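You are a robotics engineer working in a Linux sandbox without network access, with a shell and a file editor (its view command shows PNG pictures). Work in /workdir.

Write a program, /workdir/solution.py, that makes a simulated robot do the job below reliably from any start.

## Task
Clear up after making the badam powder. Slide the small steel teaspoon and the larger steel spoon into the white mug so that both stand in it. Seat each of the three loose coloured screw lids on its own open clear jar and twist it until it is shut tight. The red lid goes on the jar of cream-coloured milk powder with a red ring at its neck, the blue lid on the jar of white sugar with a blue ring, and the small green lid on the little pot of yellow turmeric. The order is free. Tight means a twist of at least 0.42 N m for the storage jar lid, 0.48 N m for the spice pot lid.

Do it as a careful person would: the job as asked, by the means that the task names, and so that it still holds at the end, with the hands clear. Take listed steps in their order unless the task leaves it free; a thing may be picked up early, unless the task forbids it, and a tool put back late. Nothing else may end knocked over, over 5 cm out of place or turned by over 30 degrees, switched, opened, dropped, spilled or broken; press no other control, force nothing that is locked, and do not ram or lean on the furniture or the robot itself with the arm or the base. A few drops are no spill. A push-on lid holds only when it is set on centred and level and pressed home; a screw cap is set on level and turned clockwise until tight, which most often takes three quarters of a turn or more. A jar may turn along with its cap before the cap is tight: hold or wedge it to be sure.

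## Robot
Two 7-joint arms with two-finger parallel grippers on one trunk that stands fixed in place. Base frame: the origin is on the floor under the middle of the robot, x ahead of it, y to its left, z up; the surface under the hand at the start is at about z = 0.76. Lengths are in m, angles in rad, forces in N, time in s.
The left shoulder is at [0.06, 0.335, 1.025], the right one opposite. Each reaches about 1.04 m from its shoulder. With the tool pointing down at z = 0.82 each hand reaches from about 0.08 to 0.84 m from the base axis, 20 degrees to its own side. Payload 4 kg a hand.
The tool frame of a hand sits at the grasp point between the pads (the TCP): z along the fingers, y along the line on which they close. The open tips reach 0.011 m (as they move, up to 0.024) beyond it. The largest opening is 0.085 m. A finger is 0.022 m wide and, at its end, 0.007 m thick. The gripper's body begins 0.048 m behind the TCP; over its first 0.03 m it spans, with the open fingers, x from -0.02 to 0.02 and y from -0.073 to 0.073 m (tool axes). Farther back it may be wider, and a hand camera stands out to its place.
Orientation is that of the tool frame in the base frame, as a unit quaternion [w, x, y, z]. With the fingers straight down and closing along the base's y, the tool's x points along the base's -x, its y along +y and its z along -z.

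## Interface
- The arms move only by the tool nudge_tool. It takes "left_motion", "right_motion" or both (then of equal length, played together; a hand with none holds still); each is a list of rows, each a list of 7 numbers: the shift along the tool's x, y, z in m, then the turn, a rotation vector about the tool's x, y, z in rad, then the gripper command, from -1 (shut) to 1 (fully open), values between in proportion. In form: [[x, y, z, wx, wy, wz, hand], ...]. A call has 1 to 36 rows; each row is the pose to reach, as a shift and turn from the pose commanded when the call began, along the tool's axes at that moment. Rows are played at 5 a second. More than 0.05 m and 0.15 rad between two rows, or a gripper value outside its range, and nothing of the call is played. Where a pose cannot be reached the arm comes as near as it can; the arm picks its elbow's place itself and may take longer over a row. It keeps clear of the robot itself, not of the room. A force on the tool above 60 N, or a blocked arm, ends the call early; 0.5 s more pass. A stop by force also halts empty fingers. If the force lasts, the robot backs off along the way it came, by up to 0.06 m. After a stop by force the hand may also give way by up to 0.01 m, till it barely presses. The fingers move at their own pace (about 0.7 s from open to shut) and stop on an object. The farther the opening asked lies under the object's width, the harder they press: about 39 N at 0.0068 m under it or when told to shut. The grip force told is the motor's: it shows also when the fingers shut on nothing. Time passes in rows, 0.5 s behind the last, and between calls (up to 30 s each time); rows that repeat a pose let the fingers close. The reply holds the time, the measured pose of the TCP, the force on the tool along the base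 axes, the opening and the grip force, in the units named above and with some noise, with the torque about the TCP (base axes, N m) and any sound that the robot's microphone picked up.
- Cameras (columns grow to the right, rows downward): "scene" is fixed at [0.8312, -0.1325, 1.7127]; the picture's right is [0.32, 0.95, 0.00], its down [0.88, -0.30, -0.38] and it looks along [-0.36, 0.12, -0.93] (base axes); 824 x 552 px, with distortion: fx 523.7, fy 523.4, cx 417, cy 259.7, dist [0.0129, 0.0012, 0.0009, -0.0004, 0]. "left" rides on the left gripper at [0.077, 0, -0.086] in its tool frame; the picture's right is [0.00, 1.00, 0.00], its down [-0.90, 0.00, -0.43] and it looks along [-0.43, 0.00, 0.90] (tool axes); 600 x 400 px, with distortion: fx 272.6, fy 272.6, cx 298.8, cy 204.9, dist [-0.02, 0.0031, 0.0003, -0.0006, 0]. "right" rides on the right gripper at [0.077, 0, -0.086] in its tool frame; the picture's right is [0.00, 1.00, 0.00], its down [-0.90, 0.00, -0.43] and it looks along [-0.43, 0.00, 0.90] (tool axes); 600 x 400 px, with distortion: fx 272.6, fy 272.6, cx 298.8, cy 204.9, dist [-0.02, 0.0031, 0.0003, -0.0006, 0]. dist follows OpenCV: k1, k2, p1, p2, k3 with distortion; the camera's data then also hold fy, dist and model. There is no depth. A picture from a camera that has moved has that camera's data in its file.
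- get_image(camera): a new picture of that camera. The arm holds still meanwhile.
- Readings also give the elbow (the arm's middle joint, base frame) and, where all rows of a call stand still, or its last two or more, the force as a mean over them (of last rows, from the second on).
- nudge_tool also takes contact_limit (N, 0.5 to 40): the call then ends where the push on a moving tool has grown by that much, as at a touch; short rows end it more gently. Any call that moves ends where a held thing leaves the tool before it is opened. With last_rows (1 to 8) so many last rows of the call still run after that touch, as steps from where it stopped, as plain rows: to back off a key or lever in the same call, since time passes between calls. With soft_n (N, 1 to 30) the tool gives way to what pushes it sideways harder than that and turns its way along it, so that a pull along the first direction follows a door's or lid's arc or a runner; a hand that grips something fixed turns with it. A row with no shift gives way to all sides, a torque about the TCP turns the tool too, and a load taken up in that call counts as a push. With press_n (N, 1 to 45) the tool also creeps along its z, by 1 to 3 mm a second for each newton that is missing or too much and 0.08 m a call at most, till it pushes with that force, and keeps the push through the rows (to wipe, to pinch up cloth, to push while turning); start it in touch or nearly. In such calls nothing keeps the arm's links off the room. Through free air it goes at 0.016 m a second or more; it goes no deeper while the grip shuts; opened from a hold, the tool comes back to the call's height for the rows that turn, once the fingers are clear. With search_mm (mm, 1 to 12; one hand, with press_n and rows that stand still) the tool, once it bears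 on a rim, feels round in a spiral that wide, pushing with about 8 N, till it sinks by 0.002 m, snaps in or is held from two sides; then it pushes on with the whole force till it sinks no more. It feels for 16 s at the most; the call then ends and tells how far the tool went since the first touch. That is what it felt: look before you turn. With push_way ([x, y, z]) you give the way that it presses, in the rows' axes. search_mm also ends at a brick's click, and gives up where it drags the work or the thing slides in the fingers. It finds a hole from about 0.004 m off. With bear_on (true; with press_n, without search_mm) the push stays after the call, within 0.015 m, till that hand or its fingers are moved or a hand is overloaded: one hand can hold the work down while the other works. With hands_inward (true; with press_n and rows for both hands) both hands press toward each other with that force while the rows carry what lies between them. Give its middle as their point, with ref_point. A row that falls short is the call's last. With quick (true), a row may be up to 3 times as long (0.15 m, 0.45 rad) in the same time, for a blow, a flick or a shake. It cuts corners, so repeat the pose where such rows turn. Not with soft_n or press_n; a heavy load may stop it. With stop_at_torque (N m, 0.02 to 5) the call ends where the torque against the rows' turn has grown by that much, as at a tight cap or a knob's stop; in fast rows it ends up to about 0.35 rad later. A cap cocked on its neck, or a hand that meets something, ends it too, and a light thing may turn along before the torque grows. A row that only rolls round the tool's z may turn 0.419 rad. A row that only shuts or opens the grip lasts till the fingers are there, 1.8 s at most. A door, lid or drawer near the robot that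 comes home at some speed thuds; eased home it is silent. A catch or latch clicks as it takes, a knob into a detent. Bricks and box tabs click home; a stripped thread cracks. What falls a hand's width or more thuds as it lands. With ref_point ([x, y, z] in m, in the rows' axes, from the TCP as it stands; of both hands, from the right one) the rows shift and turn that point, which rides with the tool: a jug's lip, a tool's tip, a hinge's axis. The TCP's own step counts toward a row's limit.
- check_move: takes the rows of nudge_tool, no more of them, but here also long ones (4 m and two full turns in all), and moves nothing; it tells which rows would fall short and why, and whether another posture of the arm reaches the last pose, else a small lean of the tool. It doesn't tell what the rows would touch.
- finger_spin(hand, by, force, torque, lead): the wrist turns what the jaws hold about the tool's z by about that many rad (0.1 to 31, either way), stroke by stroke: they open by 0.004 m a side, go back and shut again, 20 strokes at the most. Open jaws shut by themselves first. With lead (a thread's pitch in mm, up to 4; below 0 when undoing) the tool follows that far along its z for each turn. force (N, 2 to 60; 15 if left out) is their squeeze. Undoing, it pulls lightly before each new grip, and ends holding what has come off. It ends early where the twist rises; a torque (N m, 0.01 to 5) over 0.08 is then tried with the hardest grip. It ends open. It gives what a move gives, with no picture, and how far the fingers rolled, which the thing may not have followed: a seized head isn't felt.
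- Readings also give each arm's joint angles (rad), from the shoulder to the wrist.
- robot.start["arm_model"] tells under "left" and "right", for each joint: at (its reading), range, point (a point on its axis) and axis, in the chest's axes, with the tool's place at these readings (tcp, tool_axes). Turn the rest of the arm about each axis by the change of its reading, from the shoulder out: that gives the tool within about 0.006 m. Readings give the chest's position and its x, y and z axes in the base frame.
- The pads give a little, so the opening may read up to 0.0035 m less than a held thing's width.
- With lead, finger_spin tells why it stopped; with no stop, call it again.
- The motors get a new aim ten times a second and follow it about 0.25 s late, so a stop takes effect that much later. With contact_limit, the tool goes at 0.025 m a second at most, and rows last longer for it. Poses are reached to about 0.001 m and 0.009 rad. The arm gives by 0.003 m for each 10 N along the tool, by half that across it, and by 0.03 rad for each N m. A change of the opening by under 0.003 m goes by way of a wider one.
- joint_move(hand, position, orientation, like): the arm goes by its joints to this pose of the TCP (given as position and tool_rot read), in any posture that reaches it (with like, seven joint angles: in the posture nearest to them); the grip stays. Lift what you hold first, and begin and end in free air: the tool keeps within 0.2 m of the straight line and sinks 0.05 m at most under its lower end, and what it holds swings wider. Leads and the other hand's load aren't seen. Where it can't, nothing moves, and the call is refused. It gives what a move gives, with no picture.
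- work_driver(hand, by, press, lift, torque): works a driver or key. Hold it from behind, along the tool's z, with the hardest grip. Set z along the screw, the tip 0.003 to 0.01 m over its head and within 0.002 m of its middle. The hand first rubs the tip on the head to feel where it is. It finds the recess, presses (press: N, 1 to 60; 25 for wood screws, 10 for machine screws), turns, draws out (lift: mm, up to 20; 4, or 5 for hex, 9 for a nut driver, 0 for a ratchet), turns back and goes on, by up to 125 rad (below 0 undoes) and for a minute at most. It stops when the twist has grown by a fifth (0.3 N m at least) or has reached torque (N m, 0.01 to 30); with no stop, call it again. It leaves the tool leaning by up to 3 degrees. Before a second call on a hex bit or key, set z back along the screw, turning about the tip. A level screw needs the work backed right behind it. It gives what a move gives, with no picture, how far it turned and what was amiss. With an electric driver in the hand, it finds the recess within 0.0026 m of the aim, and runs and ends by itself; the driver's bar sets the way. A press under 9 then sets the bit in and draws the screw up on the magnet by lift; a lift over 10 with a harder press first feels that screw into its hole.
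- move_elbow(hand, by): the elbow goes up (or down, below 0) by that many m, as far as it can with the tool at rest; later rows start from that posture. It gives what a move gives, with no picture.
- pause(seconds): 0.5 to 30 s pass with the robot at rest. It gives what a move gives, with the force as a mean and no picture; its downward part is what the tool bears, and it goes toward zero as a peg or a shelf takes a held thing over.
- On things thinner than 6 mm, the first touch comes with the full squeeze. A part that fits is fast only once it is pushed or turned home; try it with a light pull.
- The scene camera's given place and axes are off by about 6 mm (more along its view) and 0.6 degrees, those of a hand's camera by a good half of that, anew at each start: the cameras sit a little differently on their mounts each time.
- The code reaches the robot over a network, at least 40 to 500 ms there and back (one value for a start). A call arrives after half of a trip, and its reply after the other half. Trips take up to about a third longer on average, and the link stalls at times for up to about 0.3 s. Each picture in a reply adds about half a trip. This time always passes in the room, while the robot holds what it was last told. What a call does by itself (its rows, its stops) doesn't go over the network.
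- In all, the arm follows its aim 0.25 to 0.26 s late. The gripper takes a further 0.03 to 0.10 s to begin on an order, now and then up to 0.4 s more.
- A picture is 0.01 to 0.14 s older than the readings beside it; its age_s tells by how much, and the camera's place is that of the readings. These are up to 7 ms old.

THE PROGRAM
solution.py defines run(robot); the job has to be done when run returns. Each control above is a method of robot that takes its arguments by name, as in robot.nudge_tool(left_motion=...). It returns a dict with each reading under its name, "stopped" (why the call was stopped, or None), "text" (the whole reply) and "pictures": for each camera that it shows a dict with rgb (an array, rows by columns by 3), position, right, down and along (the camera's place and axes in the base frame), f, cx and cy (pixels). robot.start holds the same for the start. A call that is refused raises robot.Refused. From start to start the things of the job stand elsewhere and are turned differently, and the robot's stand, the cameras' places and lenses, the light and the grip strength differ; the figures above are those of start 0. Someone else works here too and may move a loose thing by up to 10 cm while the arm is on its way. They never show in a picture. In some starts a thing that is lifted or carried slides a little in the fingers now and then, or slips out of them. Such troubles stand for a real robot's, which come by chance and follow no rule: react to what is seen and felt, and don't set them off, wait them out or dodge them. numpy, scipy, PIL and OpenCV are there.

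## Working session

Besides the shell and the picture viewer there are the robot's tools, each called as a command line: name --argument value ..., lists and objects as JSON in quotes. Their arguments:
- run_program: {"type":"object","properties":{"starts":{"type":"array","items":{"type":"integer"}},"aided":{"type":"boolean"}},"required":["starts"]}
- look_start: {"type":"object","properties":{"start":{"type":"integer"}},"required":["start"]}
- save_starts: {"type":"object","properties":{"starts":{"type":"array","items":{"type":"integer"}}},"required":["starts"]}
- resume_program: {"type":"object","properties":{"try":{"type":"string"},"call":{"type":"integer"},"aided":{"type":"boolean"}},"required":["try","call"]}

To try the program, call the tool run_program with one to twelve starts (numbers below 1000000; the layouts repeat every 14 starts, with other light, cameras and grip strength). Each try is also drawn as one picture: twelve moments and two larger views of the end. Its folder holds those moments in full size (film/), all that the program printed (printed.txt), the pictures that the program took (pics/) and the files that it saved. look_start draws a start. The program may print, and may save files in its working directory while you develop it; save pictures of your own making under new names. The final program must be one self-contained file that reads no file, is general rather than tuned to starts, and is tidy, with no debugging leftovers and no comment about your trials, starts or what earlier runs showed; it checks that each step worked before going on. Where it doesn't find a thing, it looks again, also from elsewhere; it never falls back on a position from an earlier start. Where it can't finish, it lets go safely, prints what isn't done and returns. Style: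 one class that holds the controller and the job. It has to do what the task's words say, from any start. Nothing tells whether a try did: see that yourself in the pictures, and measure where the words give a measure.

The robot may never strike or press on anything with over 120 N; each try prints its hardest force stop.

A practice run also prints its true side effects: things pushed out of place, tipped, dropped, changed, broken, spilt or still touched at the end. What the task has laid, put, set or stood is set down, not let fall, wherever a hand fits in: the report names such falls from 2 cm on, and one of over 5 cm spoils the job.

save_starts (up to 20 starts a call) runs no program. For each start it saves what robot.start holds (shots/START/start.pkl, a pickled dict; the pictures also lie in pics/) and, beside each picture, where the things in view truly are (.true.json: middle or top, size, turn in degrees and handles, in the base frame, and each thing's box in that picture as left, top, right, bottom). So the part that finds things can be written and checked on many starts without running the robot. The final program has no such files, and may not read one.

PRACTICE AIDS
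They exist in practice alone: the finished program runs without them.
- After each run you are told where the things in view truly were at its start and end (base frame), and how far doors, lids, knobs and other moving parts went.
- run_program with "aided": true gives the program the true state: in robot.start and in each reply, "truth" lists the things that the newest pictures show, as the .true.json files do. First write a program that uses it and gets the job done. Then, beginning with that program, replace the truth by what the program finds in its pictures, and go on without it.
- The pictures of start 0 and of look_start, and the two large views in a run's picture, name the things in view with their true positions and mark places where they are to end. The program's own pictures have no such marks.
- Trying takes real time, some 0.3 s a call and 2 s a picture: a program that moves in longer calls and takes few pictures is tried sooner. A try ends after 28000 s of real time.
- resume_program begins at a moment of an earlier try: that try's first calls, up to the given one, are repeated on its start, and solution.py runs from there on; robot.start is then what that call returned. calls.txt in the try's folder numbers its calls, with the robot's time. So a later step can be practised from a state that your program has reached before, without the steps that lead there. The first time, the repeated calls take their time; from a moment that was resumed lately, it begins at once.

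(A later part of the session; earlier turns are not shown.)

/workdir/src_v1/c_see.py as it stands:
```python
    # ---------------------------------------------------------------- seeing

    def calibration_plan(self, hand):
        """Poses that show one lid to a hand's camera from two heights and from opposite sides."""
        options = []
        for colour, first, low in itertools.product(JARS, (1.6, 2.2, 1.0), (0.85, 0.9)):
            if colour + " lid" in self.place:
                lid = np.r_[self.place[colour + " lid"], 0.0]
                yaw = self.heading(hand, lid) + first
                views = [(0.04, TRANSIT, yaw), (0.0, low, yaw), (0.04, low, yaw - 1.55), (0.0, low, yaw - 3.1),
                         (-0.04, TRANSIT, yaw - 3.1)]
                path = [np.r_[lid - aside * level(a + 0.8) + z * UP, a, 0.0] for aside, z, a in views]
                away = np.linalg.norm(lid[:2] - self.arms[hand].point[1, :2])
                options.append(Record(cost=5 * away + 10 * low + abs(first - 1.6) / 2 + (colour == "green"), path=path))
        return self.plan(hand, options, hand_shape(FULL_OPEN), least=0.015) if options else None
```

```bash
cd /workdir && cat src/b_motion.py src/c_see.py
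```

```text
class ClearUp:
    """The controller and the job. A step that fails raises RuntimeError."""

    def __init__(self, robot):
        self.robot = robot
        self.state = robot.start
        self.arms = {hand: self.read_arm(hand) for hand in OTHER}
        self.opening = dict.fromkeys(OTHER, FULL_OPEN)
        self.aim = {hand: self.measured(hand) for hand in OTHER}
        self.mount = {camera: np.zeros(6) for camera in ("scene", *OTHER)}
        self.calibrated = {}  # the lid on which each hand's camera was calibrated
        self.place = {}      # x, y of each known thing, and for a spoon the yaw toward its bowl
        self.load = {}       # what each hand carries, and where it came from
        self.way_in = {}     # the poses by which a hand came to a jar's side
        self.capped = set()  # colours whose lid sits on its jar, tight or not
        self.done = set()

    # ------------------------------------------------------------ kinematics

    def read_arm(self, hand):
        model = self.robot.start["arm_model"][hand]
        chest = np.array(self.robot.start["chest position"])
        axis = np.array(model["axis"])
        axis /= np.linalg.norm(axis, axis=1, keepdims=True)
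        limits = np.array(model["range"]) + [0.1, -0.1]
        limits[3, 0] = 0.3
        return Record(at=np.array(model["at"]), low=limits[:, 0], high=limits[:, 1], axis=axis,
                      cross=np.cross(np.eye(3), axis[:, None]), point=np.array(model["point"]) + chest,
                      tcp=np.array(model["tcp"]) + chest, axes=np.array(model["tool_axes"]).T)

    def chain(self, hand, q):
        """Tool position and axes, and each joint's point and axis, for arrays of joint angles."""
        arm = self.arms[hand]
        turn, shift = np.broadcast_to(np.eye(3), q.shape[:-1] + (3, 3)), 0.0
        points, spins = [], []
        for i, cross in enumerate(arm.cross):
            points.append(turn @ arm.point[i] + shift)
            spins.append(turn @ arm.axis[i])
            angle = (q[..., i] - arm.at[i])[..., None, None]
            turn = turn @ (np.eye(3) + np.sin(angle) * cross + (1 - np.cos(angle)) * (cross @ cross))
            shift = points[-1] - turn @ arm.point[i]
        return turn @ arm.tcp + shift, turn @ arm.axes, np.stack(points, -2), np.stack(spins, -2)

    def solve(self, hand, q, poses, steps):
        """Least joint motion from each q to each pose, and whether it gets there."""
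        arm = self.arms[hand]
        goal = attitude(poses[:, 3], poses[:, 4])
        for _ in range(steps):
            tcp, axes, points, spins = self.chain(hand, q)
            error = np.c_[poses[:, :3] - tcp, 0.15 * np.cross(axes, goal, axis=1).sum(2)]
            reached = (np.linalg.norm(error, axis=1) < 5e-4) & ((axes * goal).sum((1, 2)) > 2)
            jacobian = np.concatenate([np.cross(spins, tcp[:, None] - points), 0.3 * spins], 2)
            for _ in range(2):
                square = jacobian.transpose(0, 2, 1) @ jacobian + 2e-5 * np.eye(6)
                change = (jacobian @ np.linalg.solve(square, error[..., None]))[..., 0]
                jacobian[((q <= arm.low) & (change < 0)) | ((q >= arm.high) & (change > 0))] = 0
            change /= np.maximum(1, np.abs(change).max(1, keepdims=True) / 0.3)
            q = np.clip(q + change, arm.low, arm.high)
        return q, reached

    def heading(self, hand, point):
        """Direction from a hand's shoulder to a point."""
        away = np.asarray(point)[..., :2] - self.arms[hand].point[1, :2]
        return np.arctan2(away[..., 1], away[..., 0])

    def posture(self, hand, poses, swivel):
        """Joint angles for poses, with the elbow up and swung out by about swivel."""
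        sign = self.arms[hand].axis[0, 2]
        heading = self.heading(hand, poses[:, :3] - 0.3 * attitude(poses[:, 3], poses[:, 4])[..., 2])
        roll = wrap(poses[:, 3] - heading)
        q = np.tile([0.0, 0.6, 0.0, 1.5, 0.0, 1.04, 0.0], (len(poses), 1))
        q[:, 0], q[:, 2] = sign * heading + 0.6 * swivel, -swivel
        q[:, 5] -= poses[:, 4] * np.cos(roll)
        q[:, 6] = np.clip(sign * roll, -2.9, 2.9)
        return self.solve(hand, q, poses, 25)

    # -------------------------------------------------------------- planning

    def obstacles(self, touch=()):
        """The known things as upright cylinders: x, y, radius, height, and 1 if they may be touched."""
        found = [(0.0, 0.0, 0.045, 1.0, 0)]  # the robot's own mast
        for name, place in self.place.items():
            colour, _, kind = name.rpartition(" ")
            if kind == "lid":
                parts = [(place, JARS[colour].lid_radius, LID_HEIGHT)]
            elif kind == "jar":
                parts = [(place, JARS[colour].radius, JARS[colour].rim + SEATED)]
            elif kind == "mug":
                parts = [(place, MUG.radius, MUG.rim)]
                found.append((*place, MUG.handle_reach, MUG.handle_top, 1))
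                if "mug" not in touch:
                    parts += [(place, 0.4 * SPOONS[spoon].length, 0.92 * SPOONS[spoon].length)
                              for spoon in SPOONS if spoon in self.done]
            else:
                half = level(place[2])[:2] * (SPOONS[name].length / 2 - 0.01)
                parts = [(place[:2] + half * s, 0.018 if s > 0.5 else 0.009, 0.015) for s in np.linspace(-1, 1, 9)]
            found += [(*middle, radius, height, name in touch) for middle, radius, height in parts]
        return np.array(found)

    def balls(self, hand, q, shape):
        """The balls that cover a hand and its arm at each row of q, as hand_shape lists them."""
        tcp, axes, points, _ = self.chain(hand, q)
        share = np.linspace(0, 1, 6)[:, None]
        links = [points[:, None, a] * (1 - share) + points[:, None, b] * share for a, b in ((1, 3), (3, 5))]
        on_hand = tcp[:, None] + shape[:, :3] @ axes.transpose(0, 2, 1)
        sizes = np.r_[shape[:, 3:], np.tile([0.056, 0], (12, 1))]
        return np.c_[np.concatenate([on_hand] + links, 1).reshape(-1, 3), np.tile(sizes, (len(q), 1))]

    def other_arm(self, hand):
        other = OTHER[hand]
        return self.balls(other, self.joints(other)[None], hand_shape(self.opening[other]))

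    def clearance(self, hand, q, shape, things, other):
        """Least gap, over the rows of q, to the table, the things and the other arm's balls."""
        balls = self.balls(hand, q, shape)
        radii, touches = balls[:, 3:4], balls[:, 4:]
        beside = cdist(balls[:, :2], things[:, :2]) - things[:, 2]
        above = balls[:, 2:3] - TABLE - things[:, 3]
        gap = np.where((beside > 0) & (above > 0), np.hypot(beside, above), np.maximum(beside, above))
        return min((balls[:, 2:3] - radii - TABLE + touches).min(), (gap - radii + touches * things[:, 4]).min(),
                   (cdist(balls[:, :3], other[:, :3]) - radii - other[:, 3]).min())

    def plan(self, hand, options, shape, touch=(), from_here=False, other=None, least=0.003):
        """The cheapest option whose path the arm can follow without touching anything, or None.

        An option has a cost and a path of poses. It comes back with the joint angles along it.
        """
        swivels = (0.0,) if from_here else (0.0, -0.5, 0.5)
        options = [Record(**vars(option), swivel=swivel, hand=hand) for option in options for swivel in swivels]
        paths = np.array([option.path for option in options])
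        if from_here:
            q, able = np.tile(self.joints(hand), (len(paths), 1)), np.ones(len(paths), bool)
            here = np.tile(self.pose(hand, paths[0, 0, 3]), (len(paths), 1, 1))
            paths = np.concatenate([here, paths], 1)
        else:
            q, able = self.posture(hand, paths[:, 0], np.array([option.swivel for option in options]))
        track, marks = [q], [0]
        for start, end in zip(paths.transpose(1, 0, 2), paths.transpose(1, 0, 2)[1:]):
            steps = int(np.ceil((np.abs(end - start) / [0.04, 0.04, 0.03, 0.3, 0.2]).max())) or 1
            for i in range(1, steps + 1):
                q = q.copy()
                if able.any():
                    q[able], able[able] = self.solve(hand, q[able], (start + (end - start) * i / steps)[able], 5)
                track.append(q)
            marks.append(len(track) - 1)
        track = np.stack(track, 1)
        things, other, best = self.obstacles(touch), self.other_arm(hand) if other is None else other, None
        for i in sorted(np.flatnonzero(able), key=lambda i: options[i].cost):
            option = options[i]
            if best and option.cost >= best.cost:
                break
            option.q, option.marks = track[i], marks
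            option.gap = self.clearance(hand, track[i, int(from_here):], shape, things, other)
            room = np.minimum(track[i] - self.arms[hand].low, self.arms[hand].high - track[i]).min()
            option.cost += 120 * max(0.0, 0.018 - option.gap) + 3 * max(0.0, 0.25 - room) + 0.2 * abs(option.swivel)
            if option.gap >= least and (not best or option.cost < best.cost):
                best = option
        return best

    # ---------------------------------------------------------------- moving

    def joints(self, hand):
        return np.array(self.state[hand + "_joint angles"])

    def measured(self, hand):
        w, x, y, z = self.state[hand + "_tool_rot"]
        return np.array(self.state[hand + "_position"]), Rotation.from_quat([x, y, z, w]).as_matrix()

    def pose(self, hand, near_yaw=0.0):
        """The pose that a hand is aimed at, with its yaw within half a turn of near_yaw."""
        position, axes = self.aim[hand]
        yaw = near_yaw + wrap(np.arctan2(axes[0, 1], -axes[1, 1]) - near_yaw)
        return np.r_[position, yaw, np.arctan2(axes[2, 0], -axes[2, 2])]

    def command(self, name, **arguments):
        try:
            self.state = getattr(self.robot, name)(**arguments)
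        except self.robot.Refused as refusal:
            raise RuntimeError(f"{name} was refused: {refusal}") from None
        return self.state["stopped"]

    def move(self, hand, *path, step=0.04, turn=0.13, rest=0, **feel):
        """Go through poses in straight lines. Returns True if a stop asked for in feel ended it."""
        poses = [self.pose(hand, path[0][3])]
        for goal in path:
            span = goal - poses[-1]
            count = int(np.ceil(max(np.linalg.norm(span[:3]) / step, np.linalg.norm(span[3:]) / turn))) or 1
            poses += [goal - span * (count - i) / count for i in range(1, count + 1)]
        poses = poses[1:] + [poses[-1]] * rest
        grip = 2 * self.opening[hand] / FULL_OPEN - 1
        for first in range(0, len(poses), 36):
            origin, axes = self.aim[hand]
            rows = []
            for pose in poses[first:first + 36]:
                self.aim[hand] = pose[:3], attitude(*pose[3:])
                turned = Rotation.from_matrix(axes.T @ self.aim[hand][1]).as_rotvec()
                rows.append(np.r_[(pose[:3] - origin) @ axes, turned, grip].tolist())
            try:
                stopped = self.command("nudge_tool", **{hand + "_motion": rows}, **feel)
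            except RuntimeError:
                self.aim[hand] = origin, axes
                raise
            position, axes = self.measured(hand)
            astray = (np.linalg.norm(position - self.aim[hand][0]) > 0.025
                      or np.trace(axes.T @ self.aim[hand][1]) < 2.97)
            if stopped or astray or "press_n" in feel:
                self.aim[hand] = position, axes
            if stopped and "asked" in stopped:
                return True
            if stopped or astray:
                raise RuntimeError(f"the {hand} hand stopped short: {stopped}")
        return False

    def settle(self, hand, pose):
        """Go to a pose in free air, and take out any offset that earlier touches have left."""
        for _ in range(3):
            self.move(hand, pose, step=0.025, rest=2)
            if np.linalg.norm(self.measured(hand)[0] - pose[:3]) < 0.0017:
                break
            self.aim[hand] = self.measured(hand)

    def set_grip(self, hand, opening):
        """Open or shut the fingers; returns the opening that they come to."""
        self.opening[hand] = opening
        self.move(hand, self.pose(hand))
        return self.state[hand + "_opening"]

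    def travel(self, hand, goal, load=()):
        """Go through free air to the posture goal, over whatever stands between."""
        start = self.joints(hand)
        if np.abs(goal - start).max() < 0.05:
            return
        shape, things, other = hand_shape(self.opening[hand], load), self.obstacles(), self.other_arm(hand)
        routes = [[goal]] + [[start + (goal - start) * share - np.eye(7)[1] * lift, goal]
                             for lift in (0.2, 0.45) for share in (0.5, 0.15, 0.85)]
        gaps = [self.clearance(hand, np.concatenate([np.linspace(a, b, 16)[1:] for a, b in
                                                     zip([start] + route, route)]), shape, things, other)
                for route in routes]
        if max(gaps) < 0.003:
            raise RuntimeError(f"there is no free way for the {hand} arm")
        wanted = min(0.03, max(gaps) - 0.003)
        for q in next(route for route, gap in zip(routes, gaps) if gap >= wanted):
            position, axes = self.chain(hand, q)[:2]
            x, y, z, w = Rotation.from_matrix(axes).as_quat().tolist()
            stopped = self.command("joint_move", hand=hand, position=position.tolist(),
                                   orientation=[w, x, y, z], like=q.tolist())
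            self.aim[hand] = self.measured(hand)
            if stopped:
                raise RuntimeError(f"the {hand} arm stopped on its way: {stopped}")

    def withdraw(self, hand, touch=()):
        """Bring a hand up to the transit height, by the way it came or else backing out along its fingers."""
        here, way = self.pose(hand), self.way_in.pop(hand, None)
        if here[2] > TRANSIT - 0.01:
            return
        if way:
            depth = np.linalg.norm((here - way[-1])[:3])
            self.move(hand, *[pose for pose in way[-2::-1] if np.linalg.norm((pose - way[-1])[:3]) > depth], way[0],
                      step=0.025)
            return
        inward = -level(self.heading(hand, here))
        options = []
        for back, pull, steepen in itertools.product((0.04, 0.025, 0.06), (0.0, 0.04, 0.08), (0.0, 0.3, 0.6)):
            out = shifted(here, -back * attitude(*here[3:])[:, 2])
            top = at_height(shifted(out, pull * inward), max(TRANSIT, out[2]))
            top[4] -= steepen * np.clip(here[4], -1, 1)
            half = (out + top) / 2
            half[4] = (out[4] + 2 * top[4]) / 3
            options.append(Record(cost=10 * abs(back - 0.04) + 4 * pull + steepen / 2, path=[out, half, top]))
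        way = self.plan(hand, options, hand_shape(self.opening[hand]), touch, from_here=True, least=-1) or options[0]
        self.move(hand, way.path[0], step=0.02)
        self.move(hand, *way.path[1:])

    def park_posture(self, hand):
        """Beside the robot, out of the other arm's way and of the scene camera's view."""
        shoulder = self.arms[hand].point[1]
        pose = np.array([[shoulder[0] + 0.25, shoulder[1] * 1.35, 1.06, 0.0, 0.25]])
        return self.posture(hand, pose, np.zeros(1))[0][0]

    def park(self, hand):
        self.withdraw(hand)
        self.travel(hand, self.park_posture(hand))

    # ---------------------------------------------------------------- seeing

    def look(self, camera):
        picture = self.robot.get_image(camera=camera)["pictures"][camera]
        view = Record(rgb=np.float32(picture["rgb"]), position=np.array(picture["position"]),
                      axes=np.array([picture[axis] for axis in ("right", "down", "along")]).T,
                      f=picture["f"], fy=picture.get("fy", picture["f"]), cx=picture["cx"], cy=picture["cy"],
                      dist=picture.get("dist", np.zeros(5)))
        return remounted(view, self.mount[camera])

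    def circle(self, name):
        """The circle by which a round thing is known: a lid's top, an open jar's ring, the mug's rim."""
        if name == "mug":
            return Record(kind="rim", colour="white", radius=MUG.radius - 0.001, height=MUG.rim)
        colour, kind = name.split()
        jar = JARS[colour]
        if kind == "jar" and colour not in self.capped:
            return Record(kind="ring", colour=colour, radius=jar.ring_radius, height=jar.ring)
        return Record(kind="disc", colour=colour, radius=jar.lid_radius,
                      height=LID_HEIGHT if kind == "lid" else jar.rim + 0.005)

    def spot_spoon(self, view, name, middle, reach, least):
        """Where a view shows a spoon lying, or None. What looks more like the other spoon is passed over."""
        length, rival = SPOONS[name].length, next(other for other in SPOONS if other != name)
        yaws, taken = np.arange(90) * np.pi / 45, []
        for _ in range(2):
            score, place = match_spoon(view, length, middle, reach, 0.002, yaws, taken)
            if score < least:
                return None
            near = place[2] + np.linspace(-0.06, 0.06, 9)
            if rival in self.done or match_spoon(view, SPOONS[rival].length, place, 0.035, 0.002, near)[0] < score:
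                return match_spoon(view, length, place, 0.005, 0.001, near)[1]
            taken.append(place)
        return None

    def spot(self, view, name, middle, reach, whole=False):
        """Where a view shows a thing within reach of a point, or None; with whole, it must be all in sight."""
        if name in SPOONS:
            return self.spot_spoon(view, name, middle, reach, 0.4 if whole else 0.36)
        circle = self.circle(name)
        score, place = match_circle(view, circle, middle, reach)
        if score < ((0.8 if name == "mug" else 0.6) if whole else 0.45):
            return None
        fit, share = fit_circle(view, circle, lying(circle), np.r_[place, circle.radius], (0.004, 0.002))
        return fit[:2] if share > 0.4 and abs(fit[2] / circle.radius - 1) < 0.12 else None

    def find(self, hand, name):
        """Measure a thing's place with a hand's camera."""
        place = self.spot(self.look(hand), name, self.place[name], NEARBY)
        if place is None:
            del self.place[name]
            raise RuntimeError(f"the {name} is not to be seen where it was")
        self.place[name] = place

    def find_held_lid(self, hand, colour, pitch):
        """The middle of a held lid's top in tool axes, and the tool's pitch that holds the lid level."""
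        position, axes = self.measured(hand)
        circle = self.circle(colour + " lid")

        def shape_of(guess):
            return position + axes @ guess[:3], axes @ attitude(0.0, guess[3]).T, circle.radius

        fit, share = fit_circle(self.look(hand), circle, shape_of,
                                np.r_[self.lid_on_tool(JARS[colour], pitch), pitch], (0.014, 0.006, 0.002))
        if share < 0.6 or abs(fit[3] - pitch) > 0.3:
            raise RuntimeError(f"the {colour} lid does not lie well in the fingers")
        return fit[:3], fit[3]

    def things(self):
        """The names of the things that should be standing or lying on the table."""
        return ([colour + " jar" for colour in JARS] + [colour + " lid" for colour in JARS if colour not in self.capped]
                + ["mug"] + [name for name in SPOONS if name not in self.done])

    def missing(self):
        return [name for name in self.things() if name not in self.place]

    def take_in(self, view, names, middle, reach):
        """Bring the places of things up to date from one view; small differences leave finer measurements alone."""
        for name in names:
            known, place = self.place.get(name), None
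            if known is not None:
                place = self.spot(view, name, known, NEARBY, whole=True)
            if place is None and (known is None or name.endswith("lid")):
                place = self.spot(view, name, middle, reach, whole=True)
            if place is not None and (known is None or self.differ(place, known)):
                self.place[name] = place

    @staticmethod
    def differ(place, other):
        change = place - other
        return np.linalg.norm(change[:2]) > MOVED or np.any(np.abs(wrap(change[2:])) > 0.15)

    def survey(self):
        """With the arms parked, find all things: in the scene picture, and what that misses from the hands."""
        self.take_in(self.look("scene"), self.things(), WORKSPACE.middle, WORKSPACE.reach)
        for hand in OTHER:
            side = np.sign(self.arms[hand].point[1, 1])
            for ahead, aside in ((0.45, 0.1), (0.45, 0.32), (0.72, 0.32), (0.72, 0.1)):
                pose = np.array([ahead, side * aside, TRANSIT + 0.07, 0.0, 0.45])
                q, able = self.posture(hand, pose[None], np.zeros(1))
                if self.missing() and able[0]:
                    self.travel(hand, q[0])
                    self.take_in(self.look(hand), self.missing(), pose[:2] + [0.06, 0.0], 0.25)
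            self.park(hand)

    def calibration_plan(self, hand):
        """Poses that show one lid to a hand's camera from two heights and from opposite sides."""
        options = []
        for colour, first, low in itertools.product(JARS, (1.6, 2.2, 1.0), (0.85, 0.9)):
            if colour + " lid" in self.place:
                lid = np.r_[self.place[colour + " lid"], 0.0]
                yaw = self.heading(hand, lid) + first
                views = [(0.04, TRANSIT, yaw), (0.0, low, yaw), (0.04, low, yaw - 1.55), (0.0, low, yaw - 3.1),
                         (-0.04, TRANSIT, yaw - 3.1)]
                path = [np.r_[lid - aside * level(a + 0.8) + z * UP, a, 0.0] for aside, z, a in views]
                away = np.linalg.norm(lid[:2] - self.arms[hand].point[1, :2])
                cost = 5 * away + 10 * low + abs(first - 1.6) / 2 + (colour == "green")
                options.append(Record(cost=cost, path=path, name=colour + " lid"))
        return self.plan(hand, options, hand_shape(FULL_OPEN), least=0.015) if options else None

    def calibrate_hand(self, hand):
        """Learn how a hand's camera really sits."""
        plan = self.calibration_plan(hand)
        if not plan:
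            raise RuntimeError(f"there is no lid to show to the {hand} camera")
        self.mount[hand] = np.zeros(6)
        self.travel(hand, plan.q[0])
        views, places = [], []
        for pose in plan.path:
            self.move(hand, pose, rest=4)
            views.append(self.look(hand))
            places.append(self.spot(views[-1], plan.name, self.place[plan.name], NEARBY))
        self.park(hand)
        if any(place is None for place in places) or np.ptp(places, axis=0).max() > 0.025:
            raise RuntimeError(f"the {plan.name} did not keep still for the {hand} camera")
        mount, place, spread = fit_mount(views, self.circle(plan.name), places)
        if spread > 0.0012:
            raise RuntimeError(f"the pictures of the {hand} camera do not agree")
        self.mount[hand], self.place[plan.name] = mount, place
        self.calibrated[hand] = plan.name

    def calibrate(self):
        """Calibrate the hands' cameras, then the scene camera by the lids that they have measured."""
        for hand in OTHER:
            if hand not in self.calibrated:
                self.calibrate_hand(hand)
        names = set(self.calibrated.values()) & set(self.place)
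        self.mount["scene"] = np.zeros(6)
        view = self.look("scene")
        pairs = [(self.spot(view, name, self.place[name], 0.04), self.place[name]) for name in names]
        points = [[np.r_[place, TABLE + LID_HEIGHT] for place in pair] for pair in pairs if pair[0] is not None]
        if points:
            self.mount["scene"] = fit_offset(view, *np.swapaxes(points, 0, 1))
            view = remounted(view, self.mount["scene"])
            for name in set(self.place) - names:
                place = self.spot(view, name, self.place[name], 0.04)
                self.place[name] = self.place[name] if place is None else place
```

```bash
cd /workdir && cat src/d_job.py
```

```text
    # ------------------------------------------------------------- any thing

    def still_there(self, hand, name):
        """Look at a thing from a hand; False if it lies too far off for the plan that is in hand."""
        before = self.place[name]
        self.find(hand, name)
        return not self.differ(self.place[name], before)

    def reach_for(self, name, make_plan, hover):
        """Bring an open hand to hover over a thing, planning anew whenever the thing has moved."""
        for _ in range(5):
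            plan = make_plan(name)
            if not plan:
                raise RuntimeError(f"no way was found to handle the {name}")
            self.park(OTHER[plan.hand])
            self.withdraw(plan.hand)
            self.opening[plan.hand] = FULL_OPEN
            self.travel(plan.hand, plan.q[0])
            low = shifted(plan.path[1], UP * hover)
            self.move(plan.hand, (plan.path[0] + low) / 2, rest=1)
            if self.still_there(plan.hand, name):
                self.move(plan.hand, low, step=0.03, rest=2)
                if self.still_there(plan.hand, name):
                    return plan
        raise RuntimeError(f"the {name} does not stay in place")

    def holds(self, hand, thinnest):
        return self.state[hand + "_opening"] > thinnest and self.state[hand + "_grasp_force"] > 5

    def put_back(self, hand):
        """Set what a hand still carries down where it was taken from, and open the fingers."""
        load = self.load.pop(hand, None)
        if load and self.holds(hand, load.thinnest):
            here = self.pose(hand, load.taken[3])
            if here[2] < load.lifted[2]:
                self.move(hand, at_height(here, load.lifted[2]), step=0.02)
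            if load.posture is not None:
                self.travel(hand, load.posture, load.balls)
            self.move(hand, load.lifted, shifted(load.taken, UP * 0.03), step=0.03)
            self.move(hand, shifted(load.taken, -UP * 0.008), contact_limit=3)
        if self.state[hand + "_grasp_force"] > 2 or self.opening[hand] == SHUT:
            self.set_grip(hand, load.opening if load else min(FULL_OPEN, self.state[hand + "_opening"] + 0.02))

    # ------------------------------------------------------------------ lids

    @staticmethod
    def lid_on_tool(jar, pitch):
        """Where the middle of a lid's top lies, in tool axes, when it is gripped at a pitch."""
        grip = pinch_pose(UP * 0.0015, 0.0, pitch, 2 * jar.lid_radius)
        return (UP * LID_HEIGHT - grip[:3]) @ attitude(0.0, pitch)

    def seat_point(self, colour):
        """The middle of a lid's top when it sits on its jar."""
        return np.r_[self.place[colour + " jar"], TABLE + JARS[colour].rim + SEATED]

    def plan_capping(self, hand, colour, pitches, holding=False):
        """How a hand fetches a lid, shows its jar to the camera, seats the lid and turns one stroke.

        A far jar takes a leaning hand and shorter strokes.
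        """
        jar, seat = JARS[colour], self.seat_point(colour)
        fetching = not holding and colour not in self.capped
        options = []
        for pitch, sweep, middle in itertools.product(pitches, (2.7, 1.8, 1.3), (0.0, -0.5, 0.5)):
            on_tool = self.lid_on_tool(jar, pitch)
            yaw = self.heading(hand, seat) + middle + sweep / 2
            view = pose_for(np.r_[(seat - 0.074 * level(yaw))[:2], TABLE + CARRY], yaw, pitch, on_tool)
            stroke = [pose_for(seat, yaw - sweep * share, pitch, on_tool) for share in (0, 0.5, 1)]
            if colour in self.capped:
                lead = [shifted(stroke[0], UP * 0.11)]
            else:
                lead = [view, pose_for(seat + UP * 0.02, yaw, pitch + jar.tilt, on_tool)]
            for pick_turn in (0.0, -0.6, 0.6, -1.2, 1.2, -1.9, -2.6) if fetching else (0.0,):
                fetch = []
                if fetching:
                    lid = np.r_[self.place[colour + " lid"], TABLE + LID_HEIGHT]
                    grip = pose_for(lid, yaw + pick_turn, pitch, on_tool)
                    fetch = [at_height(grip, TRANSIT), grip, at_height(grip, view[2])]
                options.append(Record(cost=4 * pitch + 0.5 * (2.7 - sweep) + 0.4 * abs(middle) + 0.15 * abs(pick_turn),
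                                      path=fetch + lead + stroke + [shifted(stroke[-1], UP * 0.02)],
                                      view=view, yaw=yaw, pitch=pitch, sweep=sweep))
        plan = self.plan(hand, options, hand_shape(jar.opening), [colour + " lid", colour + " jar"], holding)
        if plan:
            plan.hold = self.plan_hold(colour, plan)
        return plan if plan and plan.hold else None

    def plan_hold(self, colour, capping):
        """How the free hand comes in from the side and pinches the jar under the capping hand."""
        jar, hand = JARS[colour], OTHER[capping.hand]
        axis = np.r_[self.place[colour + " jar"], TABLE + jar.hold_height]
        options = []
        swings = (0, -0.08, 0.08, -0.16, 0.16, -0.26, 0.26, -0.4, 0.4, -0.6, 0.6)
        for swing, steep, lane, far in itertools.product(swings, (0.0, 0.25), (0.0, -0.035, 0.035), (0.2, 0.15)):
            yaw, pitch = self.heading(hand, axis) + swing, jar.hold_pitch
            legs = [(far, lane, TRANSIT - axis[2], 0.95 - steep), (0.115, lane, 0.075, 1.15 - steep),
                    (0.075, 0.6 * lane, 0.012, pitch - 0.1 - steep / 2), (0.045, 0.0, 0.0, pitch),
                    (jar.hold_short, 0.0, 0.0, pitch)]
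            path = [np.r_[axis - short * level(yaw) + side * level(yaw + np.pi / 2) + rise * UP, yaw, lean]
                    for short, side, rise, lean in legs]
            options.append(Record(cost=1.5 * abs(swing) + steep + 10 * abs(lane) - 8 * (far - 0.2), path=path))
        stroke = capping.q[capping.marks[-4]:capping.marks[-2] + 1]
        capper = self.balls(capping.hand, stroke, hand_shape(2 * jar.lid_radius))
        return self.plan(hand, options, hand_shape(jar.opening), [colour + " jar", colour + " lid"], other=capper)

    def plan_lid(self, name):
        """The better hand's plan for a lid, with an upright hand if either can do it so."""
        colour = name.split()[0]
        for pitches in ((0.0,), (0.1, 0.2), (0.3, 0.4, 0.5)):
            plans = [plan for plan in (self.plan_capping(hand, colour, pitches) for hand in OTHER) if plan]
            if plans:
                return min(plans, key=lambda plan: plan.cost + plan.hold.cost)
        return None

    def grip_lid(self, hand, name, yaw, pitch):
        """From just above, lower the fingers round a lid on the table or on its jar and shut them.

        Returns the pose of the grip.
        """
        jar = JARS[name.split()[0]]
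        self.opening[hand] = jar.opening
        for _ in range(5):
            top = np.r_[self.place[name], TABLE + self.circle(name).height]
            grip = pose_for(top, yaw, pitch, self.lid_on_tool(jar, pitch))
            self.settle(hand, shifted(grip, UP * 0.02))
            self.move(hand, grip, contact_limit=3)
            if self.measured(hand)[0][2] < grip[2] + 0.004:
                self.set_grip(hand, SHUT)
                if self.holds(hand, 2 * jar.lid_radius - 0.006):
                    return grip
                self.set_grip(hand, jar.opening)
            self.move(hand, shifted(grip, UP * 0.04), step=0.015, rest=2)
            if not self.still_there(hand, name):
                break
        raise RuntimeError(f"the fingers did not get hold of the {name.split()[0]} lid")

    def take_lid(self, colour):
        jar, name = JARS[colour], colour + " lid"
        plan = self.reach_for(name, self.plan_lid, hover=0.045)
        grip = self.grip_lid(plan.hand, name, plan.path[1][3], plan.pitch)
        self.load[plan.hand] = Record(taken=grip, lifted=at_height(grip, plan.view[2]), opening=jar.opening,
                                      posture=None, thinnest=2 * jar.lid_radius - 0.008)
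        del self.place[name]
        self.move(plan.hand, shifted(grip, UP * 0.01), self.load[plan.hand].lifted, step=0.025)
        return plan

    def hook_lid(self, hand, colour, yaw, on_tool, pitch):
        """Hook the low side of a tilted lid's skirt behind the neck, level the lid and lower it till it touches.

        The skirt draws the jar under the lid's middle on the way.
        """
        jar = JARS[colour]
        skirt = jar.lid_radius - 0.003
        hook = on_tool - np.array([skirt, 0.0, LID_HEIGHT]) @ attitude(0.0, pitch)
        edge = np.r_[self.place[colour + " jar"], TABLE + jar.rim - 0.0035] - skirt * level(yaw)
        behind = pose_for(edge - 0.005 * level(yaw), yaw, pitch + jar.tilt, hook)
        flat = pose_for(edge + 0.0035 * level(yaw), yaw, pitch, hook)
        self.settle(hand, shifted(behind, UP * 0.014))
        self.move(hand, behind, shifted(behind, 0.0085 * level(yaw)), flat, step=0.0025, turn=0.03, rest=1)
        self.move(hand, shifted(flat, -UP * 0.011), contact_limit=3)

    def seat_lid(self, colour, plan):
        """Set the held lid level on its jar's neck. Returns the plan that it came to use."""
        hand, name = plan.hand, colour + " jar"
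        for _ in range(7):
            self.move(hand, at_height(self.pose(hand), plan.view[2]), step=0.02)
            self.move(hand, plan.view, step=0.03, rest=3)
            if not self.holds(hand, self.load[hand].thinnest):
                raise RuntimeError(f"the {colour} lid has left the fingers")
            if not self.still_there(hand, name):
                plan = self.plan_capping(hand, colour, (plan.pitch,), holding=True)
                if not plan:
                    raise RuntimeError(f"the {name} has moved out of this hand's reach")
                continue
            self.hook_lid(hand, colour, plan.yaw, *self.find_held_lid(hand, colour, plan.pitch))
            on_tool, _ = self.find_held_lid(hand, colour, plan.pitch)
            position, axes = self.measured(hand)
            top = position + axes @ on_tool
            if abs(top[2] - self.seat_point(colour)[2]) < 0.0035:
                self.move(hand, self.pose(hand), rest=2, **self.pressing(hand, 6))
                self.place[name] = top[:2]
                self.capped.add(colour)
                del self.load[hand]
                return plan
        raise RuntimeError(f"the {colour} lid does not seat on its jar")

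    def pressing(self, hand, force):
        """Arguments of a move that keeps a push straight down."""
        return dict(press_n=force, push_way=(-UP @ self.aim[hand][1]).tolist())

    def hold_jar(self, colour, plan):
        """Pinch the jar with the free hand; if it is too wide for that, set the open fingertips against it."""
        jar = JARS[colour]
        plan.hold = self.plan_hold(colour, plan) or plan.hold
        hand, path = plan.hold.hand, plan.hold.path
        self.opening[hand] = jar.opening
        self.travel(hand, plan.hold.q[0])
        self.way_in[hand] = path
        self.move(hand, *path[:3], step=0.03)
        self.settle(hand, path[3])
        self.move(hand, path[4], contact_limit=3)
        if np.linalg.norm(self.measured(hand)[0] - path[4][:3]) > 0.014:
            raise RuntimeError(f"the fingers do not get round the {colour} jar")
        if not jar.wedged:
            self.set_grip(hand, SHUT)
            if not self.holds(hand, 2 * jar.radius - 0.007):
                raise RuntimeError(f"the fingers get no hold on the {colour} jar")

    def wedge(self, colour, plan, force):
        """Draw a wide jar by its lid into the V between the other hand's fingertips, until it bears with a force."""
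        outward = level(plan.hold.path[-1][3])
        for _ in range(5 * JARS[colour].wedged):
            pushes = [np.dot(self.state[hand + "_wrist_force"], outward) for hand in (plan.hand, plan.hold.hand)]
            missing = force - (pushes[0] - pushes[1]) / 2
            if abs(missing) < 1.2:
                break
            step = np.clip(missing * GIVE, -0.008, 0.008)
            self.move(plan.hand, shifted(self.pose(plan.hand), -step * outward), step=0.003, rest=2)

    def twist(self, colour, plan):
        """The torque with which a hand turns a lid clockwise about its middle."""
        lever = self.aim[plan.hand][1] @ self.lid_on_tool(JARS[colour], plan.pitch)
        torque, force = (self.state[f"{plan.hand}_wrist_{kind}"] for kind in ("torque", "force"))
        return torque[2] - np.cross(lever, force)[2]

    def turning(self, colour, plan, turns):
        """Poses that turn a hand clockwise, from where it is aimed, round the middle of the lid in it."""
        here, on_tool = self.pose(plan.hand), self.lid_on_tool(JARS[colour], plan.pitch)
        middle = here[:3] + attitude(*here[3:]) @ on_tool
        return [pose_for(middle, here[3] - turn, here[4], on_tool) for turn in turns]

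    def regrip_lid(self, colour, plan, yaw):
        """Let go of a lid on its jar, turn to a yaw over it and take it again."""
        hand, name = plan.hand, colour + " jar"
        self.wedge(colour, plan, 0)
        self.set_grip(hand, JARS[colour].opening)
        self.move(hand, shifted(self.pose(hand), UP * 0.028), step=0.015)
        now = self.pose(hand, plan.yaw - plan.sweep / 2)[3]
        self.move(hand, *self.turning(colour, plan, np.linspace(0, now - yaw, 7)), turn=0.145, rest=2)
        self.find(hand, name)
        self.grip_lid(hand, name, yaw, plan.pitch)

    def screw_lid(self, colour, plan):
        """Turn the seated lid clockwise, stroke by stroke, until it begins to bind."""
        for _ in range(int(3 * np.pi / plan.sweep) + 1):
            self.wedge(colour, plan, 5)
            arc = self.turning(colour, plan, np.arange(0.1, plan.sweep + 0.01, 0.1))
            if self.move(plan.hand, *arc, stop_at_torque=0.17, **self.pressing(plan.hand, 5)):
                return
            self.regrip_lid(colour, plan, plan.yaw)
        raise RuntimeError(f"the {colour} lid turns without binding")

    def tighten_lid(self, colour, plan):
        """Turn on in small steps until the measured twist is safely above what counts as tight.

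        For this the fingers close along the line of the other hand, where they bear a push best.
        """
        hand, tight = plan.hand, JARS[colour].tight
        middle = plan.yaw - plan.sweep / 2
        across = middle + wrap(2 * (plan.hold.path[-1][3] - middle) + np.pi) / 2
        self.regrip_lid(colour, plan, np.clip(across + 0.2, plan.yaw - plan.sweep + 0.5, plan.yaw))
        twists, turned = [0.0], 0.0
        while turned < 0.9:
            self.wedge(colour, plan, 11)
            more = np.clip((tight + 0.14 - twists[-1]) / 2.4, 0.035, 0.12)
            self.move(hand, *self.turning(colour, plan, [more]), turn=0.045, rest=2)
            twists.append(self.twist(colour, plan))
            turned += more * (twists[-1] > 0.15) + 0.01
            if twists[-1] > tight + 0.14 or np.mean(twists[-3:]) > tight + 0.07:
                return
        raise RuntimeError(f"the {colour} lid or its jar slips before it is tight")

    def release_jar(self, colour, plan):
        """Ease the forces between the hands, then take them off one after the other."""
        hand, holder = plan.hand, plan.hold.hand
        self.wedge(colour, plan, 0)
        self.set_grip(holder, JARS[colour].opening)
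        self.move(holder, plan.hold.path[3], step=0.005)
        self.set_grip(hand, JARS[colour].opening)
        self.park(holder)
        self.move(hand, shifted(self.pose(hand), UP * 0.04), step=0.015, rest=2)

    def close_jar(self, colour):
        name = colour + " jar"
        if colour in self.capped:
            plan = self.reach_for(name, self.plan_lid, hover=0.035)
            self.grip_lid(plan.hand, name, plan.yaw, plan.pitch)
        else:
            plan = self.seat_lid(colour, self.take_lid(colour))
        self.hold_jar(colour, plan)
        try:
            self.screw_lid(colour, plan)
            self.tighten_lid(colour, plan)
        finally:
            self.release_jar(colour, plan)
        self.find(plan.hand, name)
        self.done.add(colour)

    # ---------------------------------------------------------------- spoons

    def spoon_grip(self, name, along, lean, askew):
        """The pose that pinches a spoon's handle on the table, the camera on the side of the handle's end."""
        x, y, yaw = self.place[name]
        point = np.array([x, y, TABLE]) + (along - SPOONS[name].length / 2) * level(yaw)
        return pinch_pose(point, yaw + np.pi + askew, lean, SPOON_OPENING)

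    @staticmethod
    def spoon_on_tool(name, along, lean):
        """The tip of a held spoon in tool axes, and balls that cover the spoon."""
        spoon = SPOONS[name]
        line = np.array([[along - spoon.length * share, 0, 0.011] for share in (1, 0.85, 0.7, 0.35, 0)])
        line = (line - pinch_pose(np.zeros(3), 0.0, lean, SPOON_OPENING)[:3]) @ attitude(0.0, lean)
        return line[0], np.c_[line, [0.008, spoon.width / 2, 0.01, 0.008, 0.008]]

    def standing_path(self, name, tip, yaw, pitch):
        """Poses that show the mug to the camera and bring a spoon's tip over its mouth and to its floor."""
        middle, side = np.r_[self.place["mug"], TABLE], SPOONS[name].side * level(yaw + np.pi / 2)
        points = [middle + side / 2 + UP * CARRY, middle + side / 2 + UP * (MUG.rim + 0.015),
                  middle + side - 0.014 * level(yaw) + UP * MUG.floor]
        view = at_height(np.r_[middle - 0.16 * level(yaw), yaw, 0.8], pose_for(points[0], yaw, 0.8, tip)[2] + 0.01)
        return [view] + [pose_for(point, yaw, pitch, tip) for point in points]

    def plan_standing(self, hand, name, along, lean):
        tip, balls = self.spoon_on_tool(name, along, lean)
        options = []
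        for swing, slant in itertools.product((0, -0.25, 0.25, -0.5, 0.5, -0.8, 0.8), (0.3, 0.18, 0.42)):
            yaw, pitch = self.heading(hand, self.place["mug"]) + swing, np.pi / 2 - slant + lean
            path = self.standing_path(name, tip, yaw, pitch)
            path.append(shifted(path[-1], -0.04 * attitude(yaw, pitch)[:, 2]))
            options.append(Record(cost=abs(swing) + 3 * abs(slant - 0.3), path=path, tip=tip))
        return self.plan(hand, options, hand_shape(0.02, balls), ["mug"])

    def plan_spoon(self, name):
        """A grip on a spoon, by either hand, with which it can also be stood in the mug."""
        best = None
        for lean, hand in itertools.product((0.0, -0.2, 0.2, -0.35, 0.35), OTHER):
            if best and best.cost < 4 * abs(lean) + 0.8:
                break
            options = []
            for (rank, along), askew in itertools.product(enumerate(SPOONS[name].grips),
                                                          (0.0, -0.2, 0.2, -0.4, 0.4, -0.6, 0.6)):
                grip = self.spoon_grip(name, along, lean, askew)
                options.append(Record(cost=4 * abs(lean) + 0.4 * rank + 3 * abs(askew), along=along, lean=lean,
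                                      askew=askew, path=[at_height(grip, TRANSIT + 0.02), grip]))
            plan = self.plan(hand, options, hand_shape(SPOON_OPENING), [name])
            standing = plan and self.plan_standing(hand, name, plan.along, lean)
            if standing:
                plan.cost += standing.cost
                best = plan if not best or plan.cost < best.cost else best
        return best

    def pinch_spoon(self, hand, name, grip):
        """Feel the fingertips down onto the table on both sides of a spoon's handle and shut them."""
        self.set_grip(hand, SPOON_OPENING)
        self.settle(hand, shifted(grip, UP * 0.02))
        self.move(hand, shifted(grip, -UP * 0.008), contact_limit=2)
        if self.measured(hand)[0][2] > grip[2] + 0.003:
            raise RuntimeError(f"the fingers did not get down beside the {name}")
        self.set_grip(hand, SHUT)

    def take_spoon(self, name):
        plan = self.reach_for(name, self.plan_spoon, hover=0.11)
        hand, grip = plan.hand, self.spoon_grip(name, plan.along, plan.lean, plan.askew)
        self.pinch_spoon(hand, name, grip)
        self.load[hand] = Record(taken=grip, lifted=at_height(grip, plan.path[0][2]), opening=SPOON_OPENING,
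                                 posture=None, thinnest=0.003,
                                 balls=self.spoon_on_tool(name, plan.along, plan.lean)[1])
        del self.place[name]
        self.move(hand, shifted(grip, UP * 0.015), step=0.006)
        if not self.holds(hand, self.load[hand].thinnest):
            raise RuntimeError(f"the fingers missed the {name}")
        self.move(hand, self.load[hand].lifted, step=0.03)
        self.load[hand].posture = self.joints(hand)
        return plan

    def stand_spoon(self, name):
        plan = self.take_spoon(name)
        hand, load = plan.hand, self.load[plan.hand]
        for _ in range(4):
            standing = self.plan_standing(hand, name, plan.along, plan.lean)
            if not standing:
                raise RuntimeError("this hand cannot reach into the mug")
            self.travel(hand, standing.q[0], load.balls)
            if not self.holds(hand, load.thinnest):
                raise RuntimeError(f"the {name} has left the fingers")
            if not self.still_there(hand, "mug"):
                continue
            view, above, mouth, floor = self.standing_path(name, standing.tip, *standing.path[-1][3:])
            self.move(hand, above, shifted(mouth, UP * 0.01), step=0.03, rest=1)
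            self.move(hand, mouth, floor, shifted(floor, -UP * 0.012), contact_limit=2)
            if self.measured(hand)[0][2] < floor[2] + 0.025:
                break
            self.move(hand, mouth, above, view, step=0.02)
        else:
            raise RuntimeError(f"the {name} does not go into the mug")
        del self.load[hand]
        self.set_grip(hand, SPOON_OPENING)
        self.move(hand, self.pose(hand), rest=2)
        self.withdraw(hand, ["mug"])
        self.done.add(name)
        self.park(hand)
        if self.spot(self.look("scene"), name, self.place["mug"], 0.2, whole=True) is not None:
            self.done.remove(name)
            raise RuntimeError(f"the {name} lies beside the mug")

    # --------------------------------------------------------- the whole job

    def let_go(self):
        """Put down or release whatever the hands hold, and bring them clear, the one at a jar's side first."""
        hands = sorted(OTHER, key=lambda hand: -abs(self.pose(hand)[4]))
        for step, hand in itertools.product((self.put_back, self.park), hands):
            try:
                step(hand)
            except RuntimeError as trouble:
                print(f"While clearing the hands: {trouble}.")

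    def attempt(self, job):
        self.survey()
        if len(self.calibrated) < len(OTHER):
            self.calibrate()
        needed = (job + " jar", job + " lid") if job in JARS else (job, "mug")
        lost = [name for name in needed if name in self.missing()]
        if lost:
            raise RuntimeError(f"the {lost[0]} is nowhere to be seen")
        (self.close_jar if job in JARS else self.stand_spoon)(job)

    def work(self):
        jobs = ["red", "blue", "teaspoon", "spoon", "green"]
        self.let_go()
        for job in jobs * 5:
            if job not in self.done:
                try:
                    self.attempt(job)
                except RuntimeError as trouble:
                    print(f"Setback: {trouble}.")
                self.let_go()
        for job in jobs:
            if job not in self.done:
                print(f"Not done: the {job} " + ("lid is not tight." if job in JARS else "is not in the mug."))


def run(robot):
    ClearUp(robot).work()
```

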